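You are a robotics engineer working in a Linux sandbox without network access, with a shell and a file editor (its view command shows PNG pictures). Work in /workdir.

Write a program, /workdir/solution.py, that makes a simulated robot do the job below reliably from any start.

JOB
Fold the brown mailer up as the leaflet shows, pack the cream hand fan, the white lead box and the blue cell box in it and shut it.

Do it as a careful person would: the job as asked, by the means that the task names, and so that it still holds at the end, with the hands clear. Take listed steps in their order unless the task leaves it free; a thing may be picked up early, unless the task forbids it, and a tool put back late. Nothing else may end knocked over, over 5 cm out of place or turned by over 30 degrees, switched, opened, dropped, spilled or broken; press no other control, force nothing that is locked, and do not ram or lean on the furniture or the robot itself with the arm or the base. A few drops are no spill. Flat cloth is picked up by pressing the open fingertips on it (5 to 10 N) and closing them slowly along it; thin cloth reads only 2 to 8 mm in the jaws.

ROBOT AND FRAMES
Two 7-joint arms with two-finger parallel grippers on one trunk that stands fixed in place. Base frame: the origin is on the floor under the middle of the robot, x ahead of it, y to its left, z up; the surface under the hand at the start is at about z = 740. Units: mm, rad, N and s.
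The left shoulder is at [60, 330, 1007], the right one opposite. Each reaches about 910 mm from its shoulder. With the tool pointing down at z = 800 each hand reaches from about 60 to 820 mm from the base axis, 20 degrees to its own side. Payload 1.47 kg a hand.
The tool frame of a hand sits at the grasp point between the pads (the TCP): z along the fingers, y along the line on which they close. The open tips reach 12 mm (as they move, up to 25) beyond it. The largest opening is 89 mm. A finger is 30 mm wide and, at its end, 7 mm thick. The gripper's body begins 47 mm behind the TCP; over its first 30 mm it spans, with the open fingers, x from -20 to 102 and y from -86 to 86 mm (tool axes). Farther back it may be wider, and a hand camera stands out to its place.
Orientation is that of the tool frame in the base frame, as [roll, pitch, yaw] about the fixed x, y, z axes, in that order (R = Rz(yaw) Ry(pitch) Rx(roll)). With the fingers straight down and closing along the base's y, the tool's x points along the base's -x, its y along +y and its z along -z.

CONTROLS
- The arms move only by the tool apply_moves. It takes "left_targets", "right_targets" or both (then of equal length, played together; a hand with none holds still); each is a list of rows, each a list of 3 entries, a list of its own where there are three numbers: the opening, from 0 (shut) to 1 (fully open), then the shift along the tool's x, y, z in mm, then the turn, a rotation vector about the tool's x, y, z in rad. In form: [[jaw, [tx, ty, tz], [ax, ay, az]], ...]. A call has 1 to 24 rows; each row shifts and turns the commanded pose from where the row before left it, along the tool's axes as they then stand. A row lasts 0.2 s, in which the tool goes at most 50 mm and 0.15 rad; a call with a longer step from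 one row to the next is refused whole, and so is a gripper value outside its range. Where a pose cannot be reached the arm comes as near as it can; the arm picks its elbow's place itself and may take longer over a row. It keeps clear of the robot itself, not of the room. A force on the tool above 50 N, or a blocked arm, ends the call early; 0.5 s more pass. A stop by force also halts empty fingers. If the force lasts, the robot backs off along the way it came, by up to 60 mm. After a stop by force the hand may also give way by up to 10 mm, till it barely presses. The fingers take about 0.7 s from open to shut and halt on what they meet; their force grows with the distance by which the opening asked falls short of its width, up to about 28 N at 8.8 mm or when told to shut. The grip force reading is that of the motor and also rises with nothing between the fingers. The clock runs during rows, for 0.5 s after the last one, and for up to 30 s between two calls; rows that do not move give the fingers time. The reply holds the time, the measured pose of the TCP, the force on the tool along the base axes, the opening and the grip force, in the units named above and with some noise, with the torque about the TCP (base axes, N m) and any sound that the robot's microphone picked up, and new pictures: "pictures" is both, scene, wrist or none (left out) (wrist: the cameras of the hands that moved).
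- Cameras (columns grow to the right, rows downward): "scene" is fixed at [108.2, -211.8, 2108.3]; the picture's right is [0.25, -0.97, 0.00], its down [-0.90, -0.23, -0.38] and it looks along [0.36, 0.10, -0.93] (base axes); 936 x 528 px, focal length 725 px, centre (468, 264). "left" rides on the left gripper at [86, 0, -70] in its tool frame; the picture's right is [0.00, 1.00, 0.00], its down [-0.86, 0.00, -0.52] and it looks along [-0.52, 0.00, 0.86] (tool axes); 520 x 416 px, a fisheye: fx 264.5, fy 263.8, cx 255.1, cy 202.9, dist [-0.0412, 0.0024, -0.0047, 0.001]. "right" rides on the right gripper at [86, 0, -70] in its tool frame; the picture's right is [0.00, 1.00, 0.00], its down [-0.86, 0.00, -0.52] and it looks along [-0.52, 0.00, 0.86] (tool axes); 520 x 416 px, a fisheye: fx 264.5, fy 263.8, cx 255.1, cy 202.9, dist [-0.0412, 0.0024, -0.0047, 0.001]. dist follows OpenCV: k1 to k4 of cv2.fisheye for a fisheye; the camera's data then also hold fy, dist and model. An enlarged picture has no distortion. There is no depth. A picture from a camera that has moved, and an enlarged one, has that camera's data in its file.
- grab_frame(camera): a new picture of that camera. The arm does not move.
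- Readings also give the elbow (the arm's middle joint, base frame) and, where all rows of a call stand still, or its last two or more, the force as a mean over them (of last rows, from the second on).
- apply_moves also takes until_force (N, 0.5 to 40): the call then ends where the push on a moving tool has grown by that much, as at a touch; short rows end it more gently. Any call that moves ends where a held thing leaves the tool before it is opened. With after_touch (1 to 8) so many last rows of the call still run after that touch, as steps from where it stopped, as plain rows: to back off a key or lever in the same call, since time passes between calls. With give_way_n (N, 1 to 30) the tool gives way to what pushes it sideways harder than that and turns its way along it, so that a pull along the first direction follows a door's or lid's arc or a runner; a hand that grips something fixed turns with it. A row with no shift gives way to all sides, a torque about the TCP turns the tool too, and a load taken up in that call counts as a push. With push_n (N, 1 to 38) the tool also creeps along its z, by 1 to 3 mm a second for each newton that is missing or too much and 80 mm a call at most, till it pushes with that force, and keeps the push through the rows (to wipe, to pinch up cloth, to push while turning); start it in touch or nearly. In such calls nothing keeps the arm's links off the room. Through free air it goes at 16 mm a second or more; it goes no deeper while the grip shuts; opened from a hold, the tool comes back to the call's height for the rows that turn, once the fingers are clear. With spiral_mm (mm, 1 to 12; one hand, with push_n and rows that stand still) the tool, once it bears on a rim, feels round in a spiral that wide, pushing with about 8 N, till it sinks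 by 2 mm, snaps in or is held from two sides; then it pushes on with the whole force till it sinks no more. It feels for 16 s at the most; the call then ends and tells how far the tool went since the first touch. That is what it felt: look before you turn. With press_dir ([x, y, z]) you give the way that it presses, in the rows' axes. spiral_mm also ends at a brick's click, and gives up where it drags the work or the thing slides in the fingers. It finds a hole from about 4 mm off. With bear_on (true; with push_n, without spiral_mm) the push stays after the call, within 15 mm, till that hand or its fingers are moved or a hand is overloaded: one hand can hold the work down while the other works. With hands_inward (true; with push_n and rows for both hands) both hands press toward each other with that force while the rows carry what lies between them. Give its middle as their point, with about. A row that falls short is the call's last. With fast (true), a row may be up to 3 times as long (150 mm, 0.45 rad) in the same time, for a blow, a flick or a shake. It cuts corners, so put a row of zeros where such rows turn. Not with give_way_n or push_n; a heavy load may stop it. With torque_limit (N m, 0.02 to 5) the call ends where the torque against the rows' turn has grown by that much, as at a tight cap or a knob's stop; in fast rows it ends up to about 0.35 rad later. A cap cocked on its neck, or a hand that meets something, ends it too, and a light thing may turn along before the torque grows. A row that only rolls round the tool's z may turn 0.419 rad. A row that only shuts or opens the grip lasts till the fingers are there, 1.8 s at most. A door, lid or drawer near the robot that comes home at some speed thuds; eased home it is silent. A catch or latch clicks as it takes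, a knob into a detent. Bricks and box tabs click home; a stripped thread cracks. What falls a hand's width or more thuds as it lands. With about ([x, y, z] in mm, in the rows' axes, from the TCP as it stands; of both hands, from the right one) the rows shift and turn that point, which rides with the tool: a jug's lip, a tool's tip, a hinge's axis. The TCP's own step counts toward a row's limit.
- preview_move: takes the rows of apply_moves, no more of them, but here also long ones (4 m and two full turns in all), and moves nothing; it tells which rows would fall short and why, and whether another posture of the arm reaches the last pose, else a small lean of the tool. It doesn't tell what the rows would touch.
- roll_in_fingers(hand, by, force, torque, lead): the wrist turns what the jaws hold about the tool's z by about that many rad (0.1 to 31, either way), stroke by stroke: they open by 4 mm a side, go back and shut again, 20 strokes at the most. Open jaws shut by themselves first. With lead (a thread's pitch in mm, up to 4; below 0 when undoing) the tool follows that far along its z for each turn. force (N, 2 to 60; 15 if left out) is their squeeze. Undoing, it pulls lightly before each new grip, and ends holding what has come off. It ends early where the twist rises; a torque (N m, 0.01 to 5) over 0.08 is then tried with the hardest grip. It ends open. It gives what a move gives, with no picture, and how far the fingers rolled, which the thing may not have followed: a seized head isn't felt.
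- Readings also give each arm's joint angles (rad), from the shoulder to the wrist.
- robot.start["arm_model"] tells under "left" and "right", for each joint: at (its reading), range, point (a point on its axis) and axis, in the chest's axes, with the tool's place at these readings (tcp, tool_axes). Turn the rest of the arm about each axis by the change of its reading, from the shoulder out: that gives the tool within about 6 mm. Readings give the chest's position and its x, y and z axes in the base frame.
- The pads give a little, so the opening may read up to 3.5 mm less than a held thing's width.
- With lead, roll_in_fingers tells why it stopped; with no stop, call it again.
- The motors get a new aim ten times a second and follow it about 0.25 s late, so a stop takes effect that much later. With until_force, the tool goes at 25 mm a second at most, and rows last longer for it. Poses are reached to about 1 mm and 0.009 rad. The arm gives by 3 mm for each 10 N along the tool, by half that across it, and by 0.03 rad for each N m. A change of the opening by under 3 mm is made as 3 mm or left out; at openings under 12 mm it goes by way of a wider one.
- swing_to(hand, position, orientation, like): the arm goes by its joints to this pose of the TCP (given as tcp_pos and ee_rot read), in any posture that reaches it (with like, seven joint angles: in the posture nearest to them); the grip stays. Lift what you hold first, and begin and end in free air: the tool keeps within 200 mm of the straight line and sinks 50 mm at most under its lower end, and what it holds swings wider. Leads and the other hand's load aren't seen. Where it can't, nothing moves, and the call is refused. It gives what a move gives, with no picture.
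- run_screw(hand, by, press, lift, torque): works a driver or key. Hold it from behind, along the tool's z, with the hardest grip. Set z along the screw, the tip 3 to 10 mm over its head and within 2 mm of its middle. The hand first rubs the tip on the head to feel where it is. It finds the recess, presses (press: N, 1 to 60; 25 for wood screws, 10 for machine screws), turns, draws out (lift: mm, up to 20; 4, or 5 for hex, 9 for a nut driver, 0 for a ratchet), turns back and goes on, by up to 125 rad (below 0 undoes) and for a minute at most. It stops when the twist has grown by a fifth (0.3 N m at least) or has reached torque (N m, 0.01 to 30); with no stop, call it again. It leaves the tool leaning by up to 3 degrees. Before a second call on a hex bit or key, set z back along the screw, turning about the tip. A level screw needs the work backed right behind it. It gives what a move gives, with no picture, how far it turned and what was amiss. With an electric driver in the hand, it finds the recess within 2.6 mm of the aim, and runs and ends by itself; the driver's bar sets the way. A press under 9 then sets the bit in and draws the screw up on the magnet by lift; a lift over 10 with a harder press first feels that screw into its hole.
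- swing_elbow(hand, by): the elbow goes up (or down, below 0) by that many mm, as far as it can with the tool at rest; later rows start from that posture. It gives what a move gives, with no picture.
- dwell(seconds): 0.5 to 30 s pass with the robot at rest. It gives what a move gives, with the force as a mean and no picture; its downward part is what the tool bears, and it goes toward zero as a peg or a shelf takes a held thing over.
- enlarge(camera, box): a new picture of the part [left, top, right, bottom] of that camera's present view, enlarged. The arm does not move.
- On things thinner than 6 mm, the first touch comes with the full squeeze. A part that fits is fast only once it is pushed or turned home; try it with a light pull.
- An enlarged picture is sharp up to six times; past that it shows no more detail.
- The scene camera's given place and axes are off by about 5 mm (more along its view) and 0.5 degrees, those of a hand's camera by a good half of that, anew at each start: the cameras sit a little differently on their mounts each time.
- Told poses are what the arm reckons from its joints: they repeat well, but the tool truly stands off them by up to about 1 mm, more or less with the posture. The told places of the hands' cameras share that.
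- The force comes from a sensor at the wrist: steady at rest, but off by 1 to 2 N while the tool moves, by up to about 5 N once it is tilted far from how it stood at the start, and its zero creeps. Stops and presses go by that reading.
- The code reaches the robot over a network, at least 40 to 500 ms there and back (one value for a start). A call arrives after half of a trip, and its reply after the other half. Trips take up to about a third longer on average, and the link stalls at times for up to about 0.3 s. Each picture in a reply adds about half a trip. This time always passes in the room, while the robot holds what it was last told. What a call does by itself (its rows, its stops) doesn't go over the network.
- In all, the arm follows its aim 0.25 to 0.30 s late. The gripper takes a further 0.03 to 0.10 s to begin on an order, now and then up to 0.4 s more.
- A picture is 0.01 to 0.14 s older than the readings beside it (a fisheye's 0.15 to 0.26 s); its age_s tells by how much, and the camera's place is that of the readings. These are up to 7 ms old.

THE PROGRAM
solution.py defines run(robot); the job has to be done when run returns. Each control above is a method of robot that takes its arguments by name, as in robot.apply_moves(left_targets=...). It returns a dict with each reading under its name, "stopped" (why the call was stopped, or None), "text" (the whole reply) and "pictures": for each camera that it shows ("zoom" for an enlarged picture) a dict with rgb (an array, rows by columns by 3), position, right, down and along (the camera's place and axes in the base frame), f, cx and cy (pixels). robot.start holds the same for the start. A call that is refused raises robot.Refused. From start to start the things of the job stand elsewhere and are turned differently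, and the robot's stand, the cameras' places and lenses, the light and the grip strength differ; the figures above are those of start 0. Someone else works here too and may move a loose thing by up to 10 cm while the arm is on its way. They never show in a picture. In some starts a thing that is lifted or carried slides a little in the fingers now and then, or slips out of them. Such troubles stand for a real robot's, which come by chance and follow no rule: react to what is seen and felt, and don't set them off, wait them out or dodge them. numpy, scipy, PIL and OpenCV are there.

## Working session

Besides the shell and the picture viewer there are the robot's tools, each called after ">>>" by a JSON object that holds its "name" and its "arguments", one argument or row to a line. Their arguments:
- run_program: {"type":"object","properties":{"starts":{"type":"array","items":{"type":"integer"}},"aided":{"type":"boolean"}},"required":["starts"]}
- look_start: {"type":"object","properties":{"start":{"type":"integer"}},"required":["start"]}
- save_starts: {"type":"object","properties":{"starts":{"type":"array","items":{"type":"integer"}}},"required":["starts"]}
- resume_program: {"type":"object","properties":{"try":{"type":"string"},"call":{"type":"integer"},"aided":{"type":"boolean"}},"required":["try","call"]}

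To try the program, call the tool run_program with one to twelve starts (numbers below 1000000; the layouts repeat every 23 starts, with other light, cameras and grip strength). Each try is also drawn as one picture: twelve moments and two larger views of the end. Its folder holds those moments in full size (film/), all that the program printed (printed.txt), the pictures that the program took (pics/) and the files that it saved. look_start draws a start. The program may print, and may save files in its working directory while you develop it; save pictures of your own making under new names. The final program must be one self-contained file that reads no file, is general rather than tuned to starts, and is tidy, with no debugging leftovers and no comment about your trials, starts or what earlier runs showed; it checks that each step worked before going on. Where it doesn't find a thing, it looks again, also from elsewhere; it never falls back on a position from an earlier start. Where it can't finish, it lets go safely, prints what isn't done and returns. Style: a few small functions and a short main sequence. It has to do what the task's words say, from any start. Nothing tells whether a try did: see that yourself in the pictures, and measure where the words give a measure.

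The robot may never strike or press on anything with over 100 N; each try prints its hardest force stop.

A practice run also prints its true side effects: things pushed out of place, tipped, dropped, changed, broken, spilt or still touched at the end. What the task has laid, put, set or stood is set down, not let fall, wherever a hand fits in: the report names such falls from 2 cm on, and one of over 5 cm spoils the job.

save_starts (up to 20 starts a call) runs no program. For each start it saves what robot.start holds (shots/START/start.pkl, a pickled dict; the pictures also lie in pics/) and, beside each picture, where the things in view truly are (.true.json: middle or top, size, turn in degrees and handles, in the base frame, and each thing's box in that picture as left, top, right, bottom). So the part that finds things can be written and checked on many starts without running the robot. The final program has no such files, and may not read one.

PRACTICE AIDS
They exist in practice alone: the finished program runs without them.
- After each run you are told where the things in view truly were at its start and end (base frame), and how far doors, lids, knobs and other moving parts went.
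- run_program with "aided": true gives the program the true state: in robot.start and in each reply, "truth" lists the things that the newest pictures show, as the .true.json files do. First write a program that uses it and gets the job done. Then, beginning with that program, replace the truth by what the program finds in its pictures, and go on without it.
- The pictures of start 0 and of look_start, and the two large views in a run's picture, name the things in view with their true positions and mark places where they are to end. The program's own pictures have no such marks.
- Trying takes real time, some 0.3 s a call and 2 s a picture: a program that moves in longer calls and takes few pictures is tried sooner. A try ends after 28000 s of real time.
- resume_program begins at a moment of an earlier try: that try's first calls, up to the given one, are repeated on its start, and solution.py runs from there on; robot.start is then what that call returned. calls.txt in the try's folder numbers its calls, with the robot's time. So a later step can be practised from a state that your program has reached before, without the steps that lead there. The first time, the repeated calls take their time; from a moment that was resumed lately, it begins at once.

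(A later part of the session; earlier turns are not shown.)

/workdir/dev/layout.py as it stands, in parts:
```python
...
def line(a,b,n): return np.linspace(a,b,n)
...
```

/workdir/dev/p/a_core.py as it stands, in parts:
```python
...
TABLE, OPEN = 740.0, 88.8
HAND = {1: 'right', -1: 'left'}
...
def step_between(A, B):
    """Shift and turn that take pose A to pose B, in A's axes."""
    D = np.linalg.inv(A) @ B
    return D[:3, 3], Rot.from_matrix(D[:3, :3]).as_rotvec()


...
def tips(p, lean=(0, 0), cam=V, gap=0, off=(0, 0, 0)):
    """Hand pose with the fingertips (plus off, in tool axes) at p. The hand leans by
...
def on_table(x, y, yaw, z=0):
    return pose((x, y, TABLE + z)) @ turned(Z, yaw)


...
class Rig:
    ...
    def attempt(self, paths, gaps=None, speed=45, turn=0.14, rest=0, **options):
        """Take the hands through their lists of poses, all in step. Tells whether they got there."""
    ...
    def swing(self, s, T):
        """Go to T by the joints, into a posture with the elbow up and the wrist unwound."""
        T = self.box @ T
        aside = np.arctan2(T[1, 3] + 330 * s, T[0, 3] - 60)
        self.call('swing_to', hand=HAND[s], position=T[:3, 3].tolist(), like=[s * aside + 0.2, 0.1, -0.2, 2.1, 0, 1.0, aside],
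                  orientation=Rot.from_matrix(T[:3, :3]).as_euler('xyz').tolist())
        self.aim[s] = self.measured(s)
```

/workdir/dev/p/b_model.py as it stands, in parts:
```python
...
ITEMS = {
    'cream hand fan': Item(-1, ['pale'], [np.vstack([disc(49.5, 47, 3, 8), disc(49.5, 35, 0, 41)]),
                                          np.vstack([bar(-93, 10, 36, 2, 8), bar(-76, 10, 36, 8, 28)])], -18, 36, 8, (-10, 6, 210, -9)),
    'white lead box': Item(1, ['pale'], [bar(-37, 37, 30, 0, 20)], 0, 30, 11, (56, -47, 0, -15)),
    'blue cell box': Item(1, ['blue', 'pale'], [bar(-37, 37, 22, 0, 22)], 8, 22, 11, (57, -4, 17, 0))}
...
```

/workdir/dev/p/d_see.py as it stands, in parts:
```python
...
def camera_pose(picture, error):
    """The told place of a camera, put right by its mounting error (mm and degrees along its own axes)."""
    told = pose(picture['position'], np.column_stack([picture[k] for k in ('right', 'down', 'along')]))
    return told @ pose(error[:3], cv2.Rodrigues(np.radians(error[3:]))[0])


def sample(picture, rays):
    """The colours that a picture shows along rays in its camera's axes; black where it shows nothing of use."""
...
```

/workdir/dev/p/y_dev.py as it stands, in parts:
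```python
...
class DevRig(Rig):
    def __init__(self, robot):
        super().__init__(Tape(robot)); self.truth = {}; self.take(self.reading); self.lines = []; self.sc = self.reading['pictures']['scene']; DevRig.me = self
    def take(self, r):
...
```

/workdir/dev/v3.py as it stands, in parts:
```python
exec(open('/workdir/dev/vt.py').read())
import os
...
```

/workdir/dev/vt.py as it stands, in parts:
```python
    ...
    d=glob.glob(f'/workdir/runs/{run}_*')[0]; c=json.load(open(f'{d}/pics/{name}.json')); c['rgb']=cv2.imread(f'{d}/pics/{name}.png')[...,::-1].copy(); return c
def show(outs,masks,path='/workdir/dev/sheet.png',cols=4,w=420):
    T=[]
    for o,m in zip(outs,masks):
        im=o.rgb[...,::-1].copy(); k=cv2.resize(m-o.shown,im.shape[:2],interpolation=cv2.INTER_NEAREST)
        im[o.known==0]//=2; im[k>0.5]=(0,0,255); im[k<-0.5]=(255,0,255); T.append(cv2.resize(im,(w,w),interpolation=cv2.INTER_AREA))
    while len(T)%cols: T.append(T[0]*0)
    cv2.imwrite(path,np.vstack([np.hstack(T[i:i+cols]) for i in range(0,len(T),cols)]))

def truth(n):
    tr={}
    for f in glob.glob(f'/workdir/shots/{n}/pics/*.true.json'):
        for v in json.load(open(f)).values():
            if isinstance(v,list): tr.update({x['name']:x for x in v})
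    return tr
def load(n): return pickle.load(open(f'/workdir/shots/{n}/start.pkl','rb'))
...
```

```bash
cd /workdir; for r in runs/00[6-9]* runs/010* runs/011* runs/012*; do echo "## $r"; cut -c1-130 $r/printed.txt | grep -v "^\(left\|right\|chest\|time\)_\?[a-z_ ]*:" | head -24; done; echo; head -c 1500 runs/020_start1/printed.txt; tail -30 runs/020_start1/solution.py | cut -c1-200
```

```text
## runs/006_start5
OFF 1 left 19.7 0.072
OFF 2 left 20.3 0.072
left press [18.2 45.7  2.7] [-5.7 -2.9 20.5]
right [  29.8 -166.2    1.3] [-0.2  0.2  0.5]
edge -161 [  29.4 -161.1    1.2] [-0.3  0.   0.4] [-5.6 -2.8 20.5]
edge -160 [  29.9 -159.8    0.6] [-0.1  0.   0.4] [-5.7 -3.2 20.7]
edge -159 [  30.  -159.     0.8] [-0.2 -0.2  0.5] [-5.6 -2.8 20.5]
edge -158.5 [  29.7 -158.8    0.8] [-0.3 -0.2  0.5] [-5.4 -2.7 20.5]
edge -158 [  30.1 -158.8    0.6] [-0.4 -1.4  0.6] [-5.2 -2.7 20.5]
edge -157.5 [  30.1 -158.8    0.7] [-0.2 -2.1  0.5] [-5.1 -2.7 20.4]
edge -157 [  30.  -158.7    0.6] [ 0.5 -4.8  1.2] [-5.3 -2.6 20.4]
L 65.1
3 [  30.  -158.7    3.5] [ 0.3 -3.7 -0.7]
[13]  t=16.6 ([514.0, 52.0, 741.0], -69.0, 0) bwall=0 fwall=2 lbear=0 lfear=-0 lowall=0 lid=-0 rbear=0 rfear=0 rlwing=0 rowall=0 r
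6 [  29.5 -156.6    8. ] [-0.3 -0.1  0.2]
[15]  t=18.1 ([515.0, 52.0, 741.0], -69.0, 0) bwall=0 fwall=1 lbear=0 lfear=-0 lowall=0 lid=-0 rbear=0 rfear=0 rlwing=0 rowall=0 r
10 [  29.7 -156.    12.2] [-0.4  0.   0.2]
[17]  t=19.6 ([515.0, 52.0, 741.0], -69.0, 0) bwall=0 fwall=1 lbear=0 lfear=-0 lowall=0 lid=-0 rbear=0 rfear=0 rlwing=0 rowall=0 r
20 [  29.5 -153.5   23.1] [0.  0.  0.3]
[19]  t=21.6 ([515.0, 52.0, 741.0], -69.0, 0) bwall=0 fwall=1 lbear=0 lfear=-0 lowall=0 lid=-0 rbear=0 rfear=0 rlwing=0 rowall=0 r
30 [  29.8 -148.6   33.8] [-0.3  0.   0.1]
[21]  t=23.5 ([515.0, 52.0, 741.0], -69.0, 0) bwall=0 fwall=1 lbear=0 lfear=-0 lowall=0 lid=-0 rbear=0 rfear=0 rlwing=0 rowall=0 r
45 [  29.7 -123.9   31.8] [-0.3  0.   0.2]
60 [  29.5 -111.1   31.3] [-0.4  0.   0.5]
## runs/007_start5
OFF 1 left 43.4 0.173 ['right hand out of reach, approached as far as the arm can: row 12 (row 12: joint 7 at its end (1 is at the
OFF 1 right 56.0 0.378 ['right hand out of reach, approached as far as the arm can: row 12 (row 12: joint 7 at its end (1 is at th
right hand out of reach, approached as far as the arm can: row 12 (row 12: joint 7 at its end (1 is at the shoulder); short by 15.
left joints allow a turn about the tool's z of: [0.0, -6.283]
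right joints allow a turn about the tool's z of: [6.109, 0.0]
OFF 2 left 66.2 0.173 ['right hand out of reach, approached as far as the arm can: row 1 (row 1: joint 7 at its end (1 is at the s
OFF 2 right 98.8 0.386 ['right hand out of reach, approached as far as the arm can: row 1 (row 1: joint 7 at its end (1 is at the 
left press [-25.4  41.6  11.1] [0.2 0.  0.1]
OFF 4 right 99.1 0.386 ["right joints allow a turn about the tool's z of: [6.109, 0.0]"]
right [  66.  -173.2   91.4] [-0.4 -0.2  0.5]
OFF 5 right 100.0 0.386 ['right hand out of reach, approached as far as the arm can: row 1 (row 1: joint 7 at its end (1 is at the
edge -151 [  66.  -172.4   91.5] [-0.4  0.   0.4] [-3.6 -1.5 13.4]
OFF 6 right 99.9 0.386 ["right joints allow a turn about the tool's z of: [6.109, 0.0]"]
edge -150 [  66.2 -171.5   91.2] [-0.2 -0.   0.5] [-3.2 -1.4 12.9]
OFF 7 right 100.9 0.386 ["right joints allow a turn about the tool's z of: [6.109, 0.0]"]
edge -149 [  64.8 -170.4   92.9] [-0.6  0.3  0.3] [-3.4 -1.4 13. ]
OFF 8 right 99.8 0.395 ["right joints allow a turn about the tool's z of: [6.109, 0.0]"]
edge -148 [  67.4 -170.    90.6] [0.  0.1 0.4] [-3.1 -1.1 12.7]
OFF 9 right 101.4 0.39 ["right joints allow a turn about the tool's z of: [6.109, 0.0]"]
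edge -147 [  65.  -169.5   93.1] [-0.3  0.   0.4] [-3.2 -1.4 13.1]
OFF 10 right 101.7 0.39 ["right joints allow a turn about the tool's z of: [6.109, 0.0]"]
edge -146 [  65.5 -168.5   93.3] [0.1 0.2 0.5] [-3.2 -1.3 13.1]
L 63.099999999999994
OFF 11 right 101.8 0.39 ["right joints allow a turn about the tool's z of: [6.109, 0.0]"]
## runs/008_start5
swing left [0.71, 0.49, -0.25, 1.7, 0.14, 0.97, 1.56] 0.0 1.46 -> [0.721, 0.492, -0.265, 1.698, 0.148, 0.972, 1.548] dt 5.6 
swing right [1.06, -0.0, -0.3, 2.36, -0.0, 0.78, 1.97] 0.0 0.8 -> [1.014, 0.0, -0.25, 2.363, -0.002, 0.78, 1.974] dt 5.8 
left press [21.9 56.8  2.6] [-8.1 -7.2 25.2]
right [  30.1 -156.     1.1] [-0.1 -0.2  0.6]
edge -151 [  29.4 -151.5    0.7] [-0.1 -0.2  0.3] [-7.9 -6.8 24.6]
edge -150 [  30.3 -150.9    1.1] [-0.4 -0.1  0.4] [-7.9 -6.9 25. ]
edge -149 [  29.2 -149.5    0.3] [-0.6 -0.4  0.3] [-7.5 -6.8 24.8]
edge -148 [  29.5 -148.8    1.8] [-0.3 -0.8  2. ] [-7.7 -6.9 24.7]
edge -147 [  29.7 -148.1    2.2] [-0.2 -1.3  2.9] [-7.6 -6.6 24.8]
edge -146 [  29.5 -146.5    2.4] [-0.2 -2.4  4.3] [-7.5 -6.8 24.4]
L 63.099999999999994
3 [  29.3 -146.7    3.8] [-0.2 -0.2  0.3]
6 [  29.5 -146.5    7.9] [-0.4  0.1  0.1]
10 [  29.8 -145.4   11.8] [-0.3  0.1  0.3]
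20 [  29.9 -142.7   22.5] [0.1 0.1 0.3]
30 [  29.8 -137.5   33.4] [-0.2 -0.2  0.1]
[18]  t=27.6 ([516.0, 51.0, 741.0], -69.0, 0) bwall=0 fwall=-0 lbear=0 lfear=-0 lowall=0 lid=-0 rbear=0 rfear=0 rlwing=0 rowall=0 
## runs/009_start5
swing left [0.7, 0.47, -0.25, 1.73, 0.14, 0.96, 1.54] 0.0 1.43 -> [0.702, 0.475, -0.258, 1.724, 0.143, 0.965, 1.541] dt 5.6 
swing right [1.03, 0.12, -0.3, 2.28, -0.03, 0.61, 1.95] 0.0 0.87 -> [1.065, 0.12, -0.337, 2.283, -0.023, 0.616, 1.953] dt 5.7 
left press [11.2 59.2  2.7] [-2.5 -2.4 12.9]
STOPPED 6 stopped in row 1 (right hand): the force on the tool changed by as much as was asked; the commanded pose now lies on the
right [  29.9 -150.4    1. ] [-0.2  0.2  0.5]
edge -150 [  29.5 -150.1    1.3] [-0.4  0.   0.8] [-2.9 -2.8 14.1]
edge -143 [  30.4 -143.3    0.7] [ 0.  -0.5  0.8] [-3.  -3.1 14.9]
edge -142 [  30.4 -143.2    0.7] [ 0.9 -1.9  0.9] [-3.1 -2.7 14.4]
edge -141 [  30.4 -143.     0.7] [ 0.5 -3.3  1.6] [-2.8 -2.5 14.3]
edge -140 [  30.4 -142.2    0.6] [ 0.3 -3.7  1.6] [-3.7 -3.3 16.1]
edge -139 [  30.4 -141.3    0.5] [-0.1 -4.5  2.4] [-2.2 -1.4 14.8]
edge -138 [  30.4 -141.3    0.5] [ 0.  -5.5  2.7] [-2.6 -1.7 14.9]
L 61.599999999999994
3 [  30.5 -140.6    2.8] [ 0.1 -4.8 -0.5]
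6 [  30.7 -140.     6.1] [-0.1 -3.9 -0.8]
10 [  30.5 -139.4    9.3] [ 0.9 -4.5 -1.5]
20 [  30.2 -133.5   22.5] [0.  0.  0.6]
30 [  30.4 -129.4   32. ] [-0.4  0.4  0.4]
[19]  t=28.3 ([518.0, 52.0, 741.0], -69.0, 0) bwall=0 fwall=-0 lbear=0 lfear=0 lowall=0 lid=-0 rbear=0 rfear=0 rlwing=0 rowall=0 r
## runs/010_start5
swing left [0.83, 0.05, -0.27, 2.43, 0.77, 0.4, 1.51] 0.0 0.73 -> [0.656, 0.044, -0.093, 2.431, 0.761, 0.398, 1.511] dt 5.5 
swing right [0.98, 0.09, -0.3, 2.32, -0.03, 0.6, 1.9] 0.0 0.84 -> [1.014, 0.094, -0.339, 2.316, -0.019, 0.604, 1.902] dt 5.7 
STOPPED 4 stopped in row 1 (left hand): the force on the tool changed by as much as was asked; the commanded pose now lies on the 
left touch [-15.2 -49.5   9.6] [-0.1 -0.3  1.5]
OFF 5 left 8.1 0.006 ["left joints allow a turn about the tool's z of: [6.109, -2.094]"]
left press [-15.1 -49.5   8.7] [-4.3 -3.8 17.6]
edge -150 [  55.5 -150.3    1.3] [-0.5  0.2  0.9] [-4.4 -3.9 17.7]
edge -143 [  55.7 -142.9    1.7] [-0.1 -0.1  1. ] [-4.3 -3.8 17.8]
edge -141 [  55.1 -141.7    2.6] [-0.7 -1.5  3.8] [-4.1 -3.8 17.5]
edge -139 [  55.2 -140.5    3. ] [-0.4 -2.6  4.7] [-4.6 -3.9 18. ]
edge -138 [  55.1 -140.     3. ] [-0.4 -3.   5.4] [-4.  -3.4 17.1]
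edge -137 [  55.1 -138.5    3.2] [-0.5 -2.7  4.6] [-4.3 -3.7 17.6]
edge -136 [  55.1 -137.2    3.3] [-0.5 -2.4  4.6] [-4.3 -3.8 17.7]
L 59.599999999999994
4 [  55.6 -136.6    5.1] [-0.4  0.1  0.4] [-4.1 -3.5 17.3]
8 [  55.7 -135.4    9.6] [0.2 0.2 0.3] [-4.4 -3.9 18.1]
[16]  t=24.4 ([515.0, 52.0, 741.0], -69.0, 0) bwall=-0 fwall=0 lbear=0 lfear=0 liwall=-0 lowall=0 lwtop=-0 rfear=0 riwall=-0 rowal
12 [  55.5 -134.6   14.1] [-0.2  0.2  0.1] [-4.5 -3.9 18.1]
16 [  55.7 -133.8   18.4] [-0.2  0.2  0.5] [-4.8 -4.2 18.5]
[19]  t=26.5 ([515.0, 52.0, 741.0], -69.0, 0) bwall=-0 fwall=0 lbear=0 lfear=0 liwall=-0 lowall=0 lwtop=-0 rfear=0 riwall=-0 rowal
20 [  55.7 -132.9   21.6] [0.  0.1 0.5] [-4.1 -3.6 17.7]
30 [  55.8 -127.7   31.4] [-0.   0.5  0.4] [-4.1 -3.8 17.7]
[22]  t=29.2 ([515.0, 52.0, 741.0], -69.0, 0) bwall=-0 fwall=0 lbear=0 lfear=0 liwall=-0 lowall=0 lwtop=-0 rfear=0 riwall=-0 rowal
## runs/011_start5
swing left [0.78, 0.07, -0.25, 2.39, 0.77, 0.42, 1.48] 0.0 0.77 -> [0.686, 0.073, -0.152, 2.396, 0.768, 0.419, 1.485] dt 5.5 
swing right [0.96, 0.14, -0.3, 2.25, 0.03, 0.7, 1.85] 0.0 0.91 -> [0.949, 0.136, -0.283, 2.25, 0.028, 0.695, 1.857] dt 5.6 
OFF 4 left 12.7 0.009 ["left joints allow a turn about the tool's z of: [5.934, -2.094]", "right joints allow a turn about the too
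left press [-14.1 -34.1   8.7] [-6.8 -7.4 27.4] [  54.4 -150.1    0.4] [-0.3  0.1  2.4]
edge -144 [  54.6 -145.4    0.4] [ 0.  -1.1  2.6] [-6.4 -7.4 27.3]
edge -142 [  54.4 -143.2    0.3] [-0.5 -2.1  3.2] [-7.  -7.5 27.6]
edge -140 [  54.4 -143.2    0.3] [ 0.2 -4.6  4.7] [-6.5 -7.1 27. ]
edge -138 [  55.  -142.3    0.3] [ 0.3 -7.3  5.6] [-5.5 -5.5 25.8]
L 61.599999999999994
4 [  55.4 -141.     2.4] [ 1.1 -3.  -0.1] [-4.9 -4.7 25.9]
8 [  55.2 -140.2    6.4] [-0.6 -2.6 -0.8] [-4.8 -4.2 25.1]
[11]  t=20.3 ([517.0, 52.0, 741.0], -68.0, 0) bwall=0 fwall=4 lbear=0 lfear=0 liwall=-0 lowall=0 lwtop=-0 rfear=0 riwall=-0 rowall
12 [  55.3 -137.1   12.5] [-0.4  0.   0.3] [-4.5 -4.1 24.9]
16 [  55.2 -136.7   16.3] [-0.2  0.2  0.6] [-4.3 -3.8 25. ]
[14]  t=22.8 ([517.0, 52.0, 741.0], -68.0, 0) bwall=-0 fwall=0 lbear=0 lfear=0 liwall=-0 lowall=0 lwtop=-0 rfear=0 riwall=-0 rowal
20 [  55.2 -134.8   20. ] [-0.1  0.3  0.6] [-4.5 -4.2 25.3]
30 [  54.9 -130.8   29.6] [-0.1  0.3  0.2] [-4.3 -4.  25. ]
[17]  t=25.7 ([517.0, 52.0, 741.0], -68.0, 0) bwall=-0 fwall=0 lbear=0 lfear=0 liwall=-0 lowall=0 lwtop=-0 rfear=0 riwall=-0 rowal
## runs/012_start5
swing left [0.78, 0.07, -0.25, 2.39, 0.77, 0.42, 1.48] 0.0 0.77 -> [0.654, 0.073, -0.12, 2.395, 0.756, 0.417, 1.492] dt 5.5 
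swing right [0.96, 0.14, -0.3, 2.25, 0.03, 0.7, 1.85] 0.0 0.91 -> [0.942, 0.134, -0.274, 2.253, 0.026, 0.691, 1.859] dt 5.6 
left press [-14.6 -34.9   8.6] [-2.1  0.6 25.5] [  54.8 -150.4    0.5] [-0.7 -0.1  3.5]
edge -142 [  54.5 -143.6    0.2] [ 0.1 -2.   3.4] [-2.3  1.  25.3]
edge -140 [  54.5 -143.5    0.2] [ 0.4 -5.5  5.2] [-2.1  0.8 25.4]
edge -138 [  54.5 -143.7    0.3] [-0.2 -9.1  6.8] [-2.1  0.9 25.2]
L 61.599999999999994
4 [  54.4 -143.4    1.5] [-1.1 -6.4 -0.2] [-2.3  0.7 25.7]
8 [  55.1 -142.6    4.7] [ 0.3 -5.1 -1. ] [-1.9  0.9 25.2]
[14]  t=21.9 ([514.0, 52.0, 741.0], -69.0, 0) bwall=0 fwall=4 lbear=0 lfear=0 liwall=-0 lowall=0 lwtop=-0 rfear=0 riwall=-0 rowall
12 [  55.  -142.1    9.3] [ 0.  -5.3 -1.3] [-1.4  1.2 24.5]
16 [  55.3 -140.6   13.2] [ 0.2 -5.5 -1.8] [-1.7  1.3 25. ]
[17]  t=24.4 ([515.0, 52.0, 741.0], -68.0, 0) bwall=0 fwall=10 lbear=0 lfear=0 liwall=-0 lowall=0 lwtop=-0 rfear=0 riwall=-0 rowal
20 [  54.7 -134.6   20.3] [-0.2  0.4  0.3] [-2.   1.1 25.3]
30 [  54.9 -130.4   29.3] [-0.1  0.1  0.2] [-1.4  1.4 24.8]
[20]  t=27.6 ([515.0, 52.0, 741.0], -68.0, 0) bwall=0 fwall=0 lbear=0 lfear=0 liwall=-0 lowall=0 lwtop=-0 rfear=0 riwall=-0 rowall

swing right [1.07, 0.07, -0.3, 2.13, 0.02, 0.95, 2.33] 0.0 0.72 -> [0.855, 0.065, -0.08, 2.129, 0.012, 0.949, 2.339] dt 6.3 
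right 0 0
     x=280: every row is in reach
     x=240: every row is in reach
     x=200: every row is in reach
right 0 25
     x=280: every row is in reach
     x=240: every row is in reach
     x=200: every row is in reach
right 150 0
     x=280: every row is in reach
     x=240: every row is in reach
     x=200: every row is in reach
right 150 25
     x=280: every row is in reach
     x=240: right hand would fall short: row 2 (row 2: the arm would meet the robot's body; short by 40.0 mm and 0.0 rad; another posture of the arm reaches the last pose)
     x=200: right hand would fall short: row 2 (row 2: joint 4, 7 at its end (1 is at the shoulder); short by 74.0 mm and 0.0 rad; another posture of the arm reaches the last pose)
right 300 0
     x=280: every row is in reach
     x=240: every row is in reach
     x=200: every row is in reach
right 300 25
     x=280: right hand would fall short: row 2 (row 2: joint 2, 4 at its end (1 is at the shoulder); short by 110.0 mm and 0.0 rad; another posture of the arm reaches the last pose)
     x=240: right hand would fall short: row 1, 2 (row 1: joint 2, 4 at its end (1 is at the shoulder); short by 23.0 mm and 0.035 rad; another posture of the arm reaches the last po
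     x=200: right hand would fall short: row 1, 2 (row 1: joint 2, 4 at its end (1 is at the shoulder); short by 47.0 mm and 0.07 rad; no clear                 for Tn in (T(x, 850), T(x, 725)):
                    D = inv(cur) @ Tn; rows.append([1, D[:3,3].tolist(), Rot.from_matrix(D[:3,:3]).as_rotvec().tolist()]); cur = Tn
                out.append(f"x={x}: " + g.robot.preview_move(**{h + '_targets': rows})['text'].replace('\n', ' ')[:170])
            print(h, y, lean); [print('    ', o) for o in out]
      break
def run(robot):
    g = Rig(robot); B = g.box(); c = Ctx(g, B); P, F, loc = c.P, c.F, c.loc
    if B[0,3] < 400: return probe(g)
    U = 30; R0 = np.diag([1., -1, -1]); TZ = tipz(88.8)
    def Q(v, z, psi, l, t, pt=(-11.5, 4), u=U):
        R = rot([0,0,1], -psi) @ rot([1,0,0], l) @ rot([0,1,0], t) @ R0
        return B @ pose(np.array([u, v, z + 4]) - R @ [pt[0], 44.4, TZ - pt[1]], R)
    def A():
        T = inv(B) @ g.at('right'); return T[:3,3] + T[:3,:3] @ [-11.5, 44.4, TZ - 4] - [0, 0, 4]
    def Hh(z): return P((20, 85, z), (0, 1, 0), (np.sin(0.3), 0, -np.cos(0.3)))
    def rep(tag, z=True):
        print(tag, A(), F('right'), F('left'))
        if z: wzoom(g, 'right', (0, 44, 12), 50); g.show()
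    go(g, 'left', Hh(100)); go(g, 'right', Q(-150, 100, 8, 4, 0))
    g.move(left=Hh(20), right=Q(-150, 15, 8, 4, 0), jaw=dict(left=0, right=1))
    g.move(left=Hh(5), right=Q(-150, 2, 8, 4, 0), step=4); bear(g, 'left', 18); print(loc('left'), F('left'))
    pre = 6.5
    g.move(right=[Q(-150, -0.3, 8, 4, 0), Q(-143.5 + pre, -0.3, 8, 4, 0)], step=8); rep('pre', 0)
    L = 220 - pre
    def ev(z): return 76.4 - np.sqrt(L*L - z*z)
    for seq in ([(8, 8, 4, 0), (15, 8, 4, 0)], [(16, 8, 4, 12)], [(17, 8, 4, 25)], [(18, 8, 17, 25)], [(19, 8, 30, 25)], [(19, 1, 30, 25)], [(19, -6, 30, 25)]):
        g.move(right=[Q(ev(z), z, psi, l, t) for z, psi, l, t in seq], turn=0.035, step=4); rep(seq[-1], seq[-1][3] == 25)
    g.move(right=shifted(g.cmd['right'], [0, 0, 10])); rep('up')
    g.move(right=shifted(g.cmd['right'], B[:3,:3] @ [0, -4, 0])); rep('back')
    g.move(right=shifted(g.cmd['right'], B[:3,:3] @ [0, -2, 0])); rep('back')
```

View /workdir/dev/g1.png

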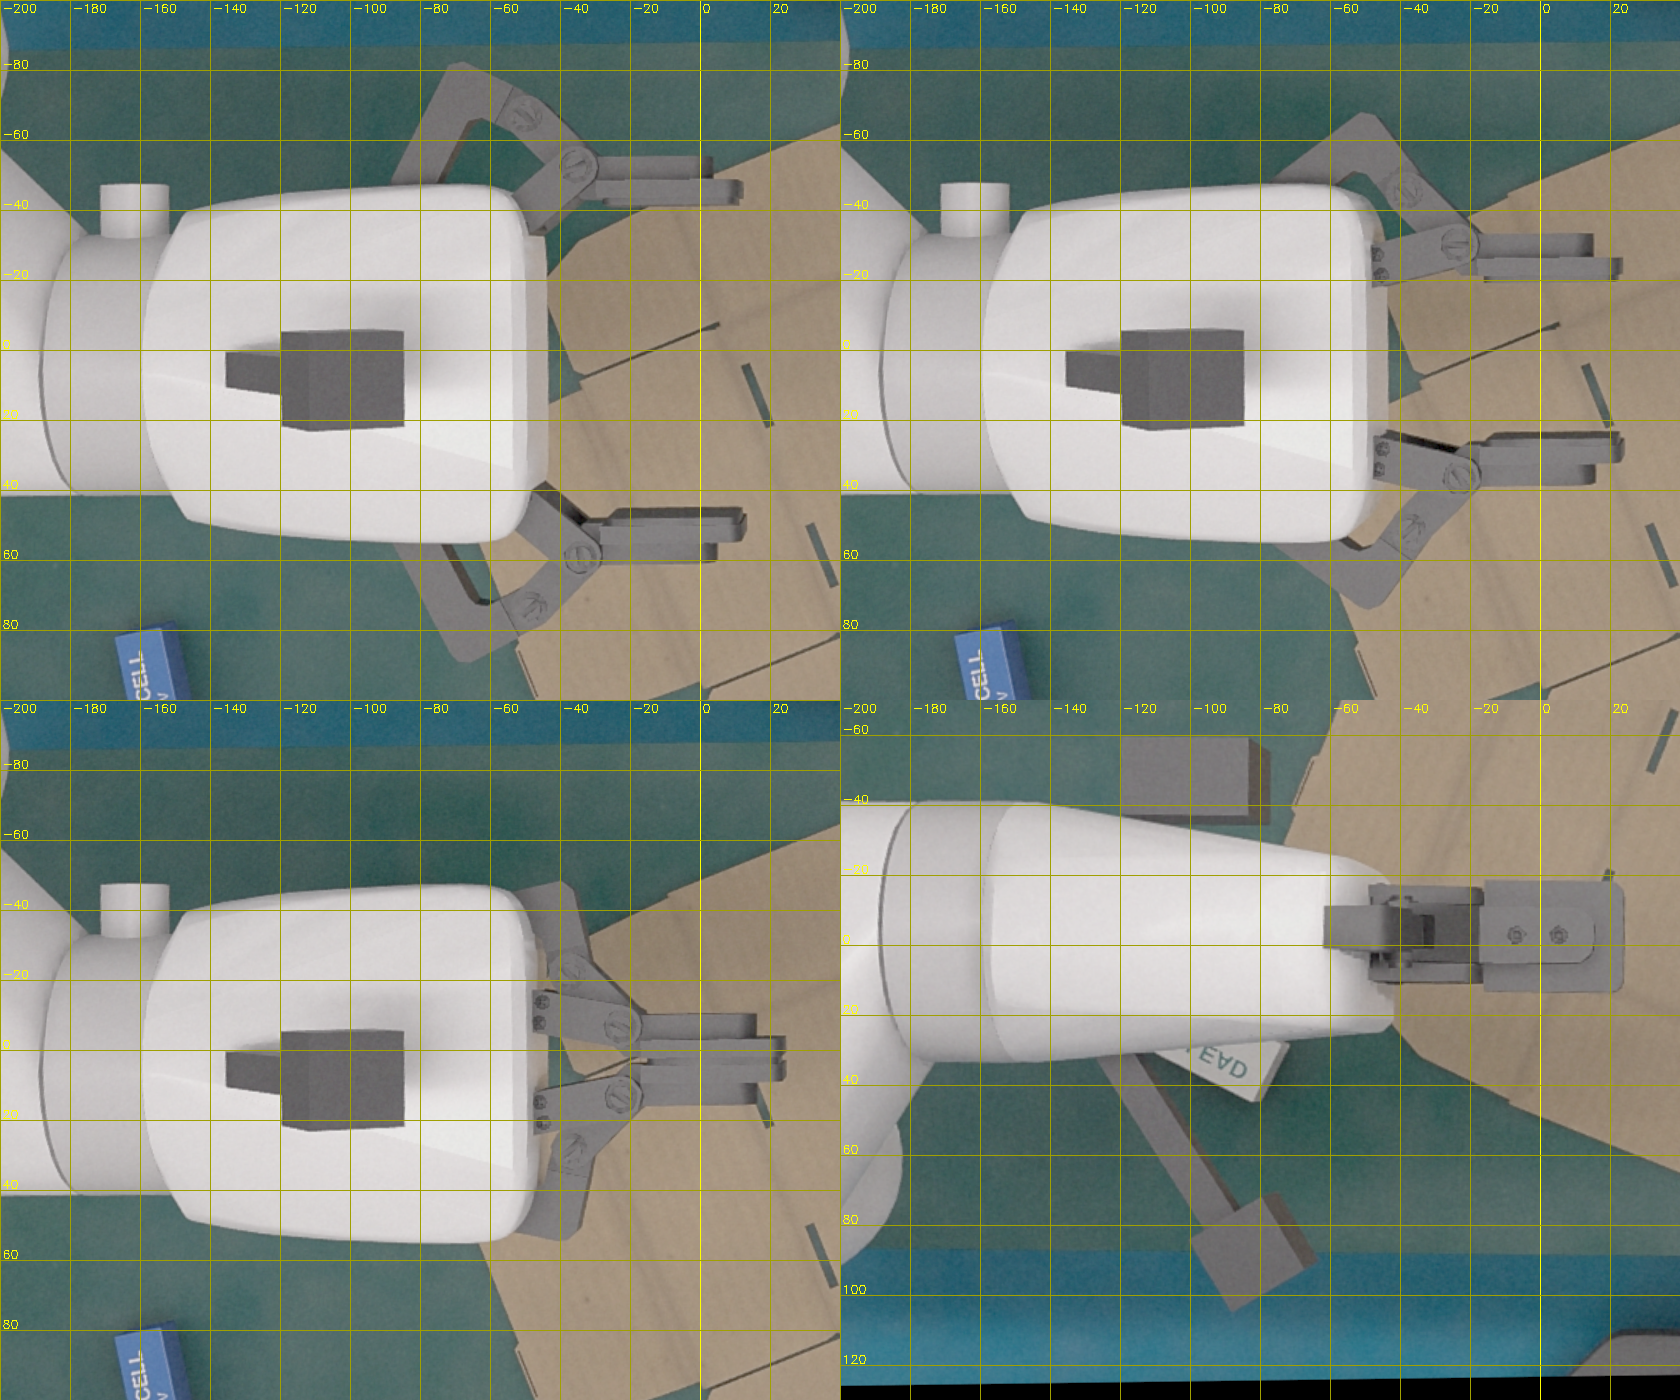

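```bash
cd /workdir; cat > dev/p/z_exp.py <<'E'

def job(rig):
    rig.box = on_table(200, 0, -90)
    for s in sorted(HAND, key=lambda s: s * rig.aim[s][1, 3]):
        rig.swing(s, tips((s * 260, 200, 300), cam=s * U))
    def preview(s, Ts):
        cur, rows = rig.aim[s], []
        for T in Ts:
            T = rig.box @ T; rows.append([rig.gap[s] / OPEN, *(x.tolist() for x in step_between(cur, T))]); cur = T
        t = rig.robot.robot.preview_move(**{HAND[s] + '_targets': rows})['text']
        return 'ok' if 'every row' in t else t[t.index('(') + 1:][:75]
    s = 1
    for u in (-20, 40):
      for lean in (15, 25):
        for name, cam, gap, off in (('open-near', U, OPEN, (0, 44.4, 0)), ('open-near-in', -U, OPEN, (0, -44.4, 0)), ('shut', U, 0, (0, -6, 0))):
            f = lambda v, z: tips((u, v, z), (0, -lean), cam, gap, off)
            ok = rig.attempt({s: f(0, 120)}, {s: gap}, rest=3)
            print(u, lean, name, ok, np.array(rig.reading['right_joint angles']), (rig.box @ f(0,0))[:3,3])
            for v in (-5, -15, -40):
                print('    ', v, [preview(s, [f(v, 40), f(v, z)]) for z in (-12,)])
E
dev/mk
```

```text
(no output)
```

>>> {"name": "run_program", "arguments": {
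  "starts": [1],
  "aided": true
}}

```text
start 1: the program ran to its end; ended at 69 s after 58 calls; force stops 0; side effects: none; picture: runs/052_start1/film.png
truly, at the start (base frame, mm): brown mailer middle [350.0, 66.0, 741.0], turned -97.0 degrees; cream hand fan middle [414.0, 423.0, 761.0], turned -58.0 degrees; brown mailer inside top [354.0, 66.0, 743.0], turned -97.0 degrees; white lead box middle [612.0, -282.0, 750.0], turned -119.0 degrees; blue cell box middle [356.0, -295.0, 751.0], turned -147.0 degrees; brown mailer right back ear middle [440.0, -96.0, 741.0], turned to 0.0 degrees (shut 90.0, open 0.0); brown mailer right wall top middle [326.0, -122.0, 741.0], turned to 0.0 degrees (shut 90.0, open 0.0); brown mailer right lid wing middle [553.0, -93.0, 741.0], turned to 0.0 degrees (shut 90.0, open 0.0); brown mailer right outer wall middle [331.0, -85.0, 741.0], turned to 0.0 degrees (shut 90.0, open 0.0); brown mailer right inner wall middle [322.0, -159.0, 741.0], turned to 0.0 degrees (shut 90.0, open 0.0); brown mailer left back ear middle [476.0, 201.0, 741.0], turned to 0.0 degrees (shut 90.0, open 0.0); brown mailer left outer wall middle [368.0, 217.0, 741.0], turned to 0.0 degrees (shut 90.0, open 0.0); brown mailer left wall top middle [373.0, 255.0, 741.0], turned to 0.0 degrees (shut 90.0, open 0.0); brown mailer back wall middle [459.0, 53.0, 741.0], turned to -0.0 degrees (shut 90.0, open 0.0); brown mailer left inner wall middle [377.0, 291.0, 741.0], turned to 0.0 degrees (shut 90.0, open 0.0); brown mailer left lid wing middle [586.0, 171.0, 741.0], turned to 0.0 degrees (shut 90.0, open 0.0)
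truly, at the end (base frame, mm): brown mailer middle [350.0, 66.0, 741.0], turned -97.0 degrees; cream hand fan middle [414.0, 423.0, 761.0], turned -58.0 degrees; brown mailer inside top [354.0, 66.0, 743.0], turned -97.0 degrees; white lead box middle [612.0, -282.0, 750.0], turned -119.0 degrees; blue cell box middle [356.0, -295.0, 751.0], turned -147.0 degrees; brown mailer right front ear middle [223.0, -69.0, 741.0], turned to -0.0 degrees (shut 90.0, open 0.0); brown mailer right outer wall middle [331.0, -85.0, 741.0], turned to 0.0 degrees (shut 90.0, open 0.0); brown mailer right wall top middle [326.0, -122.0, 741.0], turned to 0.0 degrees (shut 90.0, open 0.0); brown mailer right inner wall middle [322.0, -159.0, 741.0], turned to 0.0 degrees (shut 90.0, open 0.0); brown mailer front wall middle [240.0, 80.0, 741.0], turned to 0.0 degrees (shut 90.0, open 0.0); brown mailer right back ear middle [440.0, -96.0, 741.0], turned to 0.0 degrees (shut 90.0, open 0.0); brown mailer back wall middle [459.0, 53.0, 741.0], turned to -0.0 degrees (shut 90.0, open 0.0); brown mailer left wall top middle [373.0, 255.0, 741.0], turned to 0.0 degrees (shut 90.0, open 0.0); brown mailer left inner wall middle [377.0, 291.0, 741.0], turned to 0.0 degrees (shut 90.0, open 0.0); brown mailer left outer wall middle [368.0, 217.0, 741.0], turned to 0.0 degrees (shut 90.0, open 0.0); brown mailer left back ear middle [476.0, 201.0, 741.0], turned to 0.0 degrees (shut 90.0, open 0.0)
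truly, parts that move: brown mailer right back ear turns from 90 (shut) to 0 (open) degrees: 0 at the start, 0 to 0 on the way, 0 at the end; brown mailer right wall top turns from 90 (shut) to 0 (open) degrees: 0 at the start, 0 to 0 on the way, 0 at the end; brown mailer right lid wing turns from 90 (shut) to 0 (open) degrees: 0 at the start, 0 to 0 on the way, 0 at the end; brown mailer right outer wall turns from 90 (shut) to 0 (open) degrees: 0 at the start, 0 to 0 on the way, 0 at the end; brown mailer right inner wall turns from 90 (shut) to 0 (open) degrees: 0 at the start, 0 to 0 on the way, 0 at the end; brown mailer left back ear turns from 90 (shut) to 0 (open) degrees: 0 at the start, 0 to 0 on the way, 0 at the end; brown mailer left outer wall turns from 90 (shut) to 0 (open) degrees: 0 at the start, 0 to 0 on the way, 0 at the end; brown mailer left wall top turns from 90 (shut) to 0 (open) degrees: 0 at the start, 0 to 0 on the way, 0 at the end
-20 15 open-near True [-0.3 -1.1  1.4  2.5  1.   1.1  2. ] [239.7  20.  763.3]
     -5 ['ok']
     -15 ['ok']
     -40 ["row 2: the arm would meet the robot's body; short by 18.0 mm and 0.0 rad; n"]
-20 15 open-near-in True [ 0.1 -0.4  1.1  2.5  0.2  0.7 -0.5] [239.7  20.  763.3]
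     -5 ['ok']
     -15 ['ok']
     -40 ["row 2: the arm would meet the robot's body; short by 18.0 mm and 0.0 rad; n"]
-20 15 shut True [-0.1 -1.2  1.3  2.5  1.   1.2  2.1] [187.9  20.  762.1]
     -5 ['ok']
     -15 ["row 2: the arm would meet the robot's body; short by 12.0 mm and 0.0 rad; n"]
     -40 ["row 2: the arm would meet the robot's body; short by 21.0 mm and 0.0 rad; n"]
-20 25 open-near True [-0.2 -1.2  1.4  2.5  1.   1.   2.1] [235.1  20.  769.8]
     -5 ['ok']
     -15 ["row 2: the arm would meet the robot's body; short by 4.0 mm and 0.0 rad; no"]
     -40 ["row 2: the arm would meet the robot's body; short by 21.0 mm and 0.0 rad; n"]
-20 25 open-near-in True [ 0.1 -0.6  1.2  2.6  0.2  0.6 -0.4] [235.1  20.  769.8]
     -5 ['ok']
     -15 ["row 2: the arm would meet the robot's body; short by 4.0 mm and 0.0 rad; no"]
     -40 ["row 2: the arm would meet the robot's body; short by 21.0 mm and 0.0 rad; n"]
-20 25 shut True [-0.  -1.3  1.4  2.5  1.   1.1  2.2] [184.2  20.  759.6]
     -5 ['ok']
     -15 ["row 2: the arm would meet the robot's body; short by 16.0 mm and 0.0 rad; n"]
     -40 ["row 2: the arm would meet the robot's body; short by 23.0 mm and 0.0 rad; n"]
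40 15 open-near True [-0.1 -1.2  1.2  2.7  1.   1.1  1.9] [239.7 -40.  763.3]
     -5 ['ok']
     -15 ['ok']
     -40 ["row 2: the arm would meet the robot's body; short by 19.0 mm and 0.0 rad; n"]
40 15 open-near-in True [-0.4 -1.8  1.2  2.6  1.3  1.7  3.1] [239.7 -40.  763.3]
     -5 ['ok']
     -15 ['ok']
     -40 ["row 1: the arm would meet the robot's body; short by 6.0 mm and 0.0 rad; an"]
40 15 shut True [-0.2 -1.4  1.1  2.7  1.   1.3 -0. ] [187.9 -40.  762.1]
     -5 ['ok']
     -15 ['ok']
     -40 ['ok']
40 25 open-near True [-0.1 -1.3  1.2  2.7  1.2  1.2 -0.1] [235.1 -40.  769.8]
     -5 ['ok']
     -15 ['ok']
     -40 ['ok']
40 25 open-near-in True [ 0.2 -0.8  1.   2.8  0.8  0.8 -2.9] [235.1 -40.  769.8]
     -5 ['ok']
     -15 ['ok']
     -40 ['ok']
40 25 shut True [-0.1 -1.3  1.1  2.9  1.2  1.3 -0.2] [184.2 -40.  759.6]
     -5 ['ok']
     -15 ['ok']
     -40 ['ok']
[] 67s real
```

```bash
cd /workdir; rm dev/p/z_exp.py; cat > /tmp/a.py <<'E'
exec(open('/workdir/dev/vt.py').read())
EDGES = dict(zip(range(23), [350,200,300,300,300,350,400,300,350,300,200,300,300,400,350,350,300,300,450,350,300,300,300]))
out=[]
for n in (1,10,2,6):
    p=load(n)['pictures']['scene']; e=EDGES[n]
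    x,y=np.meshgrid(np.arange(-400,401,1.),np.arange(0,300,1.))
    P=np.dstack([e+700-y,-x,np.full_like(x,740)])
    T=np.linalg.inv(camera_pose(p,np.zeros(6))); im=sample(p,P@T[:3,:3].T+T[:3,3])[...,::-1].copy()
    for X in range(400,701,20):
        cv2.line(im,(0,700-X),(30,700-X),(0,255,255),1); cv2.putText(im,str(X),(32,704-X),0,0.4,(0,255,255)); cv2.line(im,(390,700-X),(410,700-X),(0,0,255),1)
    out.append(im)
cv2.imwrite('/workdir/dev/sheet.png',np.vstack([np.hstack(out[:2]),np.hstack(out[2:])]))
for n in range(23):
    t=truth(n); l=t.get('leaflet'); print(n,EDGES[n],t['brown mailer']['centre'][:2],t['brown mailer']['yaw'], l and (l['centre'],l['size']), [t[k]['centre'][:2] if k in t else None for k in ITEMS])
E
python3 /tmp/a.py
```

```text
0 350 [495.0, -150.0] -64.0 None [[517.0, 300.0], [481.0, -487.0], [610.0, -476.0]]
1 200 [350.0, 66.0] -97.0 None [[414.0, 423.0], [612.0, -282.0], [356.0, -295.0]]
2 300 [479.0, -7.0] -65.0 None [[599.0, 348.0], [365.0, -250.0], [475.0, -414.0]]
3 300 [428.0, -12.0] -78.0 None [[591.0, 342.0], [666.0, -202.0], [502.0, -318.0]]
4 300 [452.0, 93.0] -78.0 None [[442.0, 408.0], [655.0, -174.0], [485.0, -258.0]]
5 350 [514.0, 52.0] -69.0 None [[646.0, 377.0], [451.0, -251.0], [658.0, -346.0]]
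6 400 [530.0, -21.0] -84.0 None [[668.0, 297.0], [662.0, -371.0], [692.0, -220.0]]
7 300 [495.0, 70.0] -87.0 None [[539.0, 416.0], [433.0, -248.0], [538.0, -222.0]]
8 350 [519.0, -93.0] -119.0 None [[526.0, 274.0], [515.0, -429.0], [635.0, -452.0]]
9 300 [416.0, 52.0] -85.0 None [[602.0, 395.0], [567.0, -196.0], [682.0, -169.0]]
10 200 [378.0, 1.0] -82.0 None [[364.0, 380.0], [549.0, -243.0], [289.0, -343.0]]
11 300 [477.0, -23.0] -93.0 None [[625.0, 345.0], [497.0, -381.0], [651.0, -290.0]]
12 300 [484.0, 29.0] -114.0 None [[530.0, 337.0], [371.0, -357.0], [511.0, -378.0]]
13 400 [508.0, -63.0] -86.0 None [[608.0, 305.0], [643.0, -390.0], [718.0, -297.0]]
14 350 [525.0, 75.0] -99.0 None [[598.0, 381.0], [481.0, -382.0], [460.0, -279.0]]
15 350 [504.0, 82.0] -60.0 None [[625.0, 415.0], [623.0, -355.0], [631.0, -221.0]]
16 300 [440.0, 95.0] -102.0 None [[562.0, 361.0], [523.0, -210.0], [418.0, -308.0]]
17 300 [493.0, 33.0] -98.0 None [[606.0, 447.0], [469.0, -301.0], [625.0, -226.0]]
18 450 [424.0, 477.0] -25.0 None [[313.0, 741.0], [576.0, 190.0], [709.0, 331.0]]
19 350 [505.0, -117.0] -77.0 None [[553.0, 300.0], [466.0, -455.0], [762.0, -303.0]]
20 300 [421.0, -23.0] -101.0 None [[519.0, 374.0], [361.0, -387.0], [617.0, -298.0]]
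21 300 [450.0, 19.0] -84.0 None [[582.0, 312.0], [530.0, -434.0], [555.0, -294.0]]
22 300 [473.0, 145.0] -72.0 None [[453.0, 448.0], [426.0, -208.0], [635.0, -188.0]]
```

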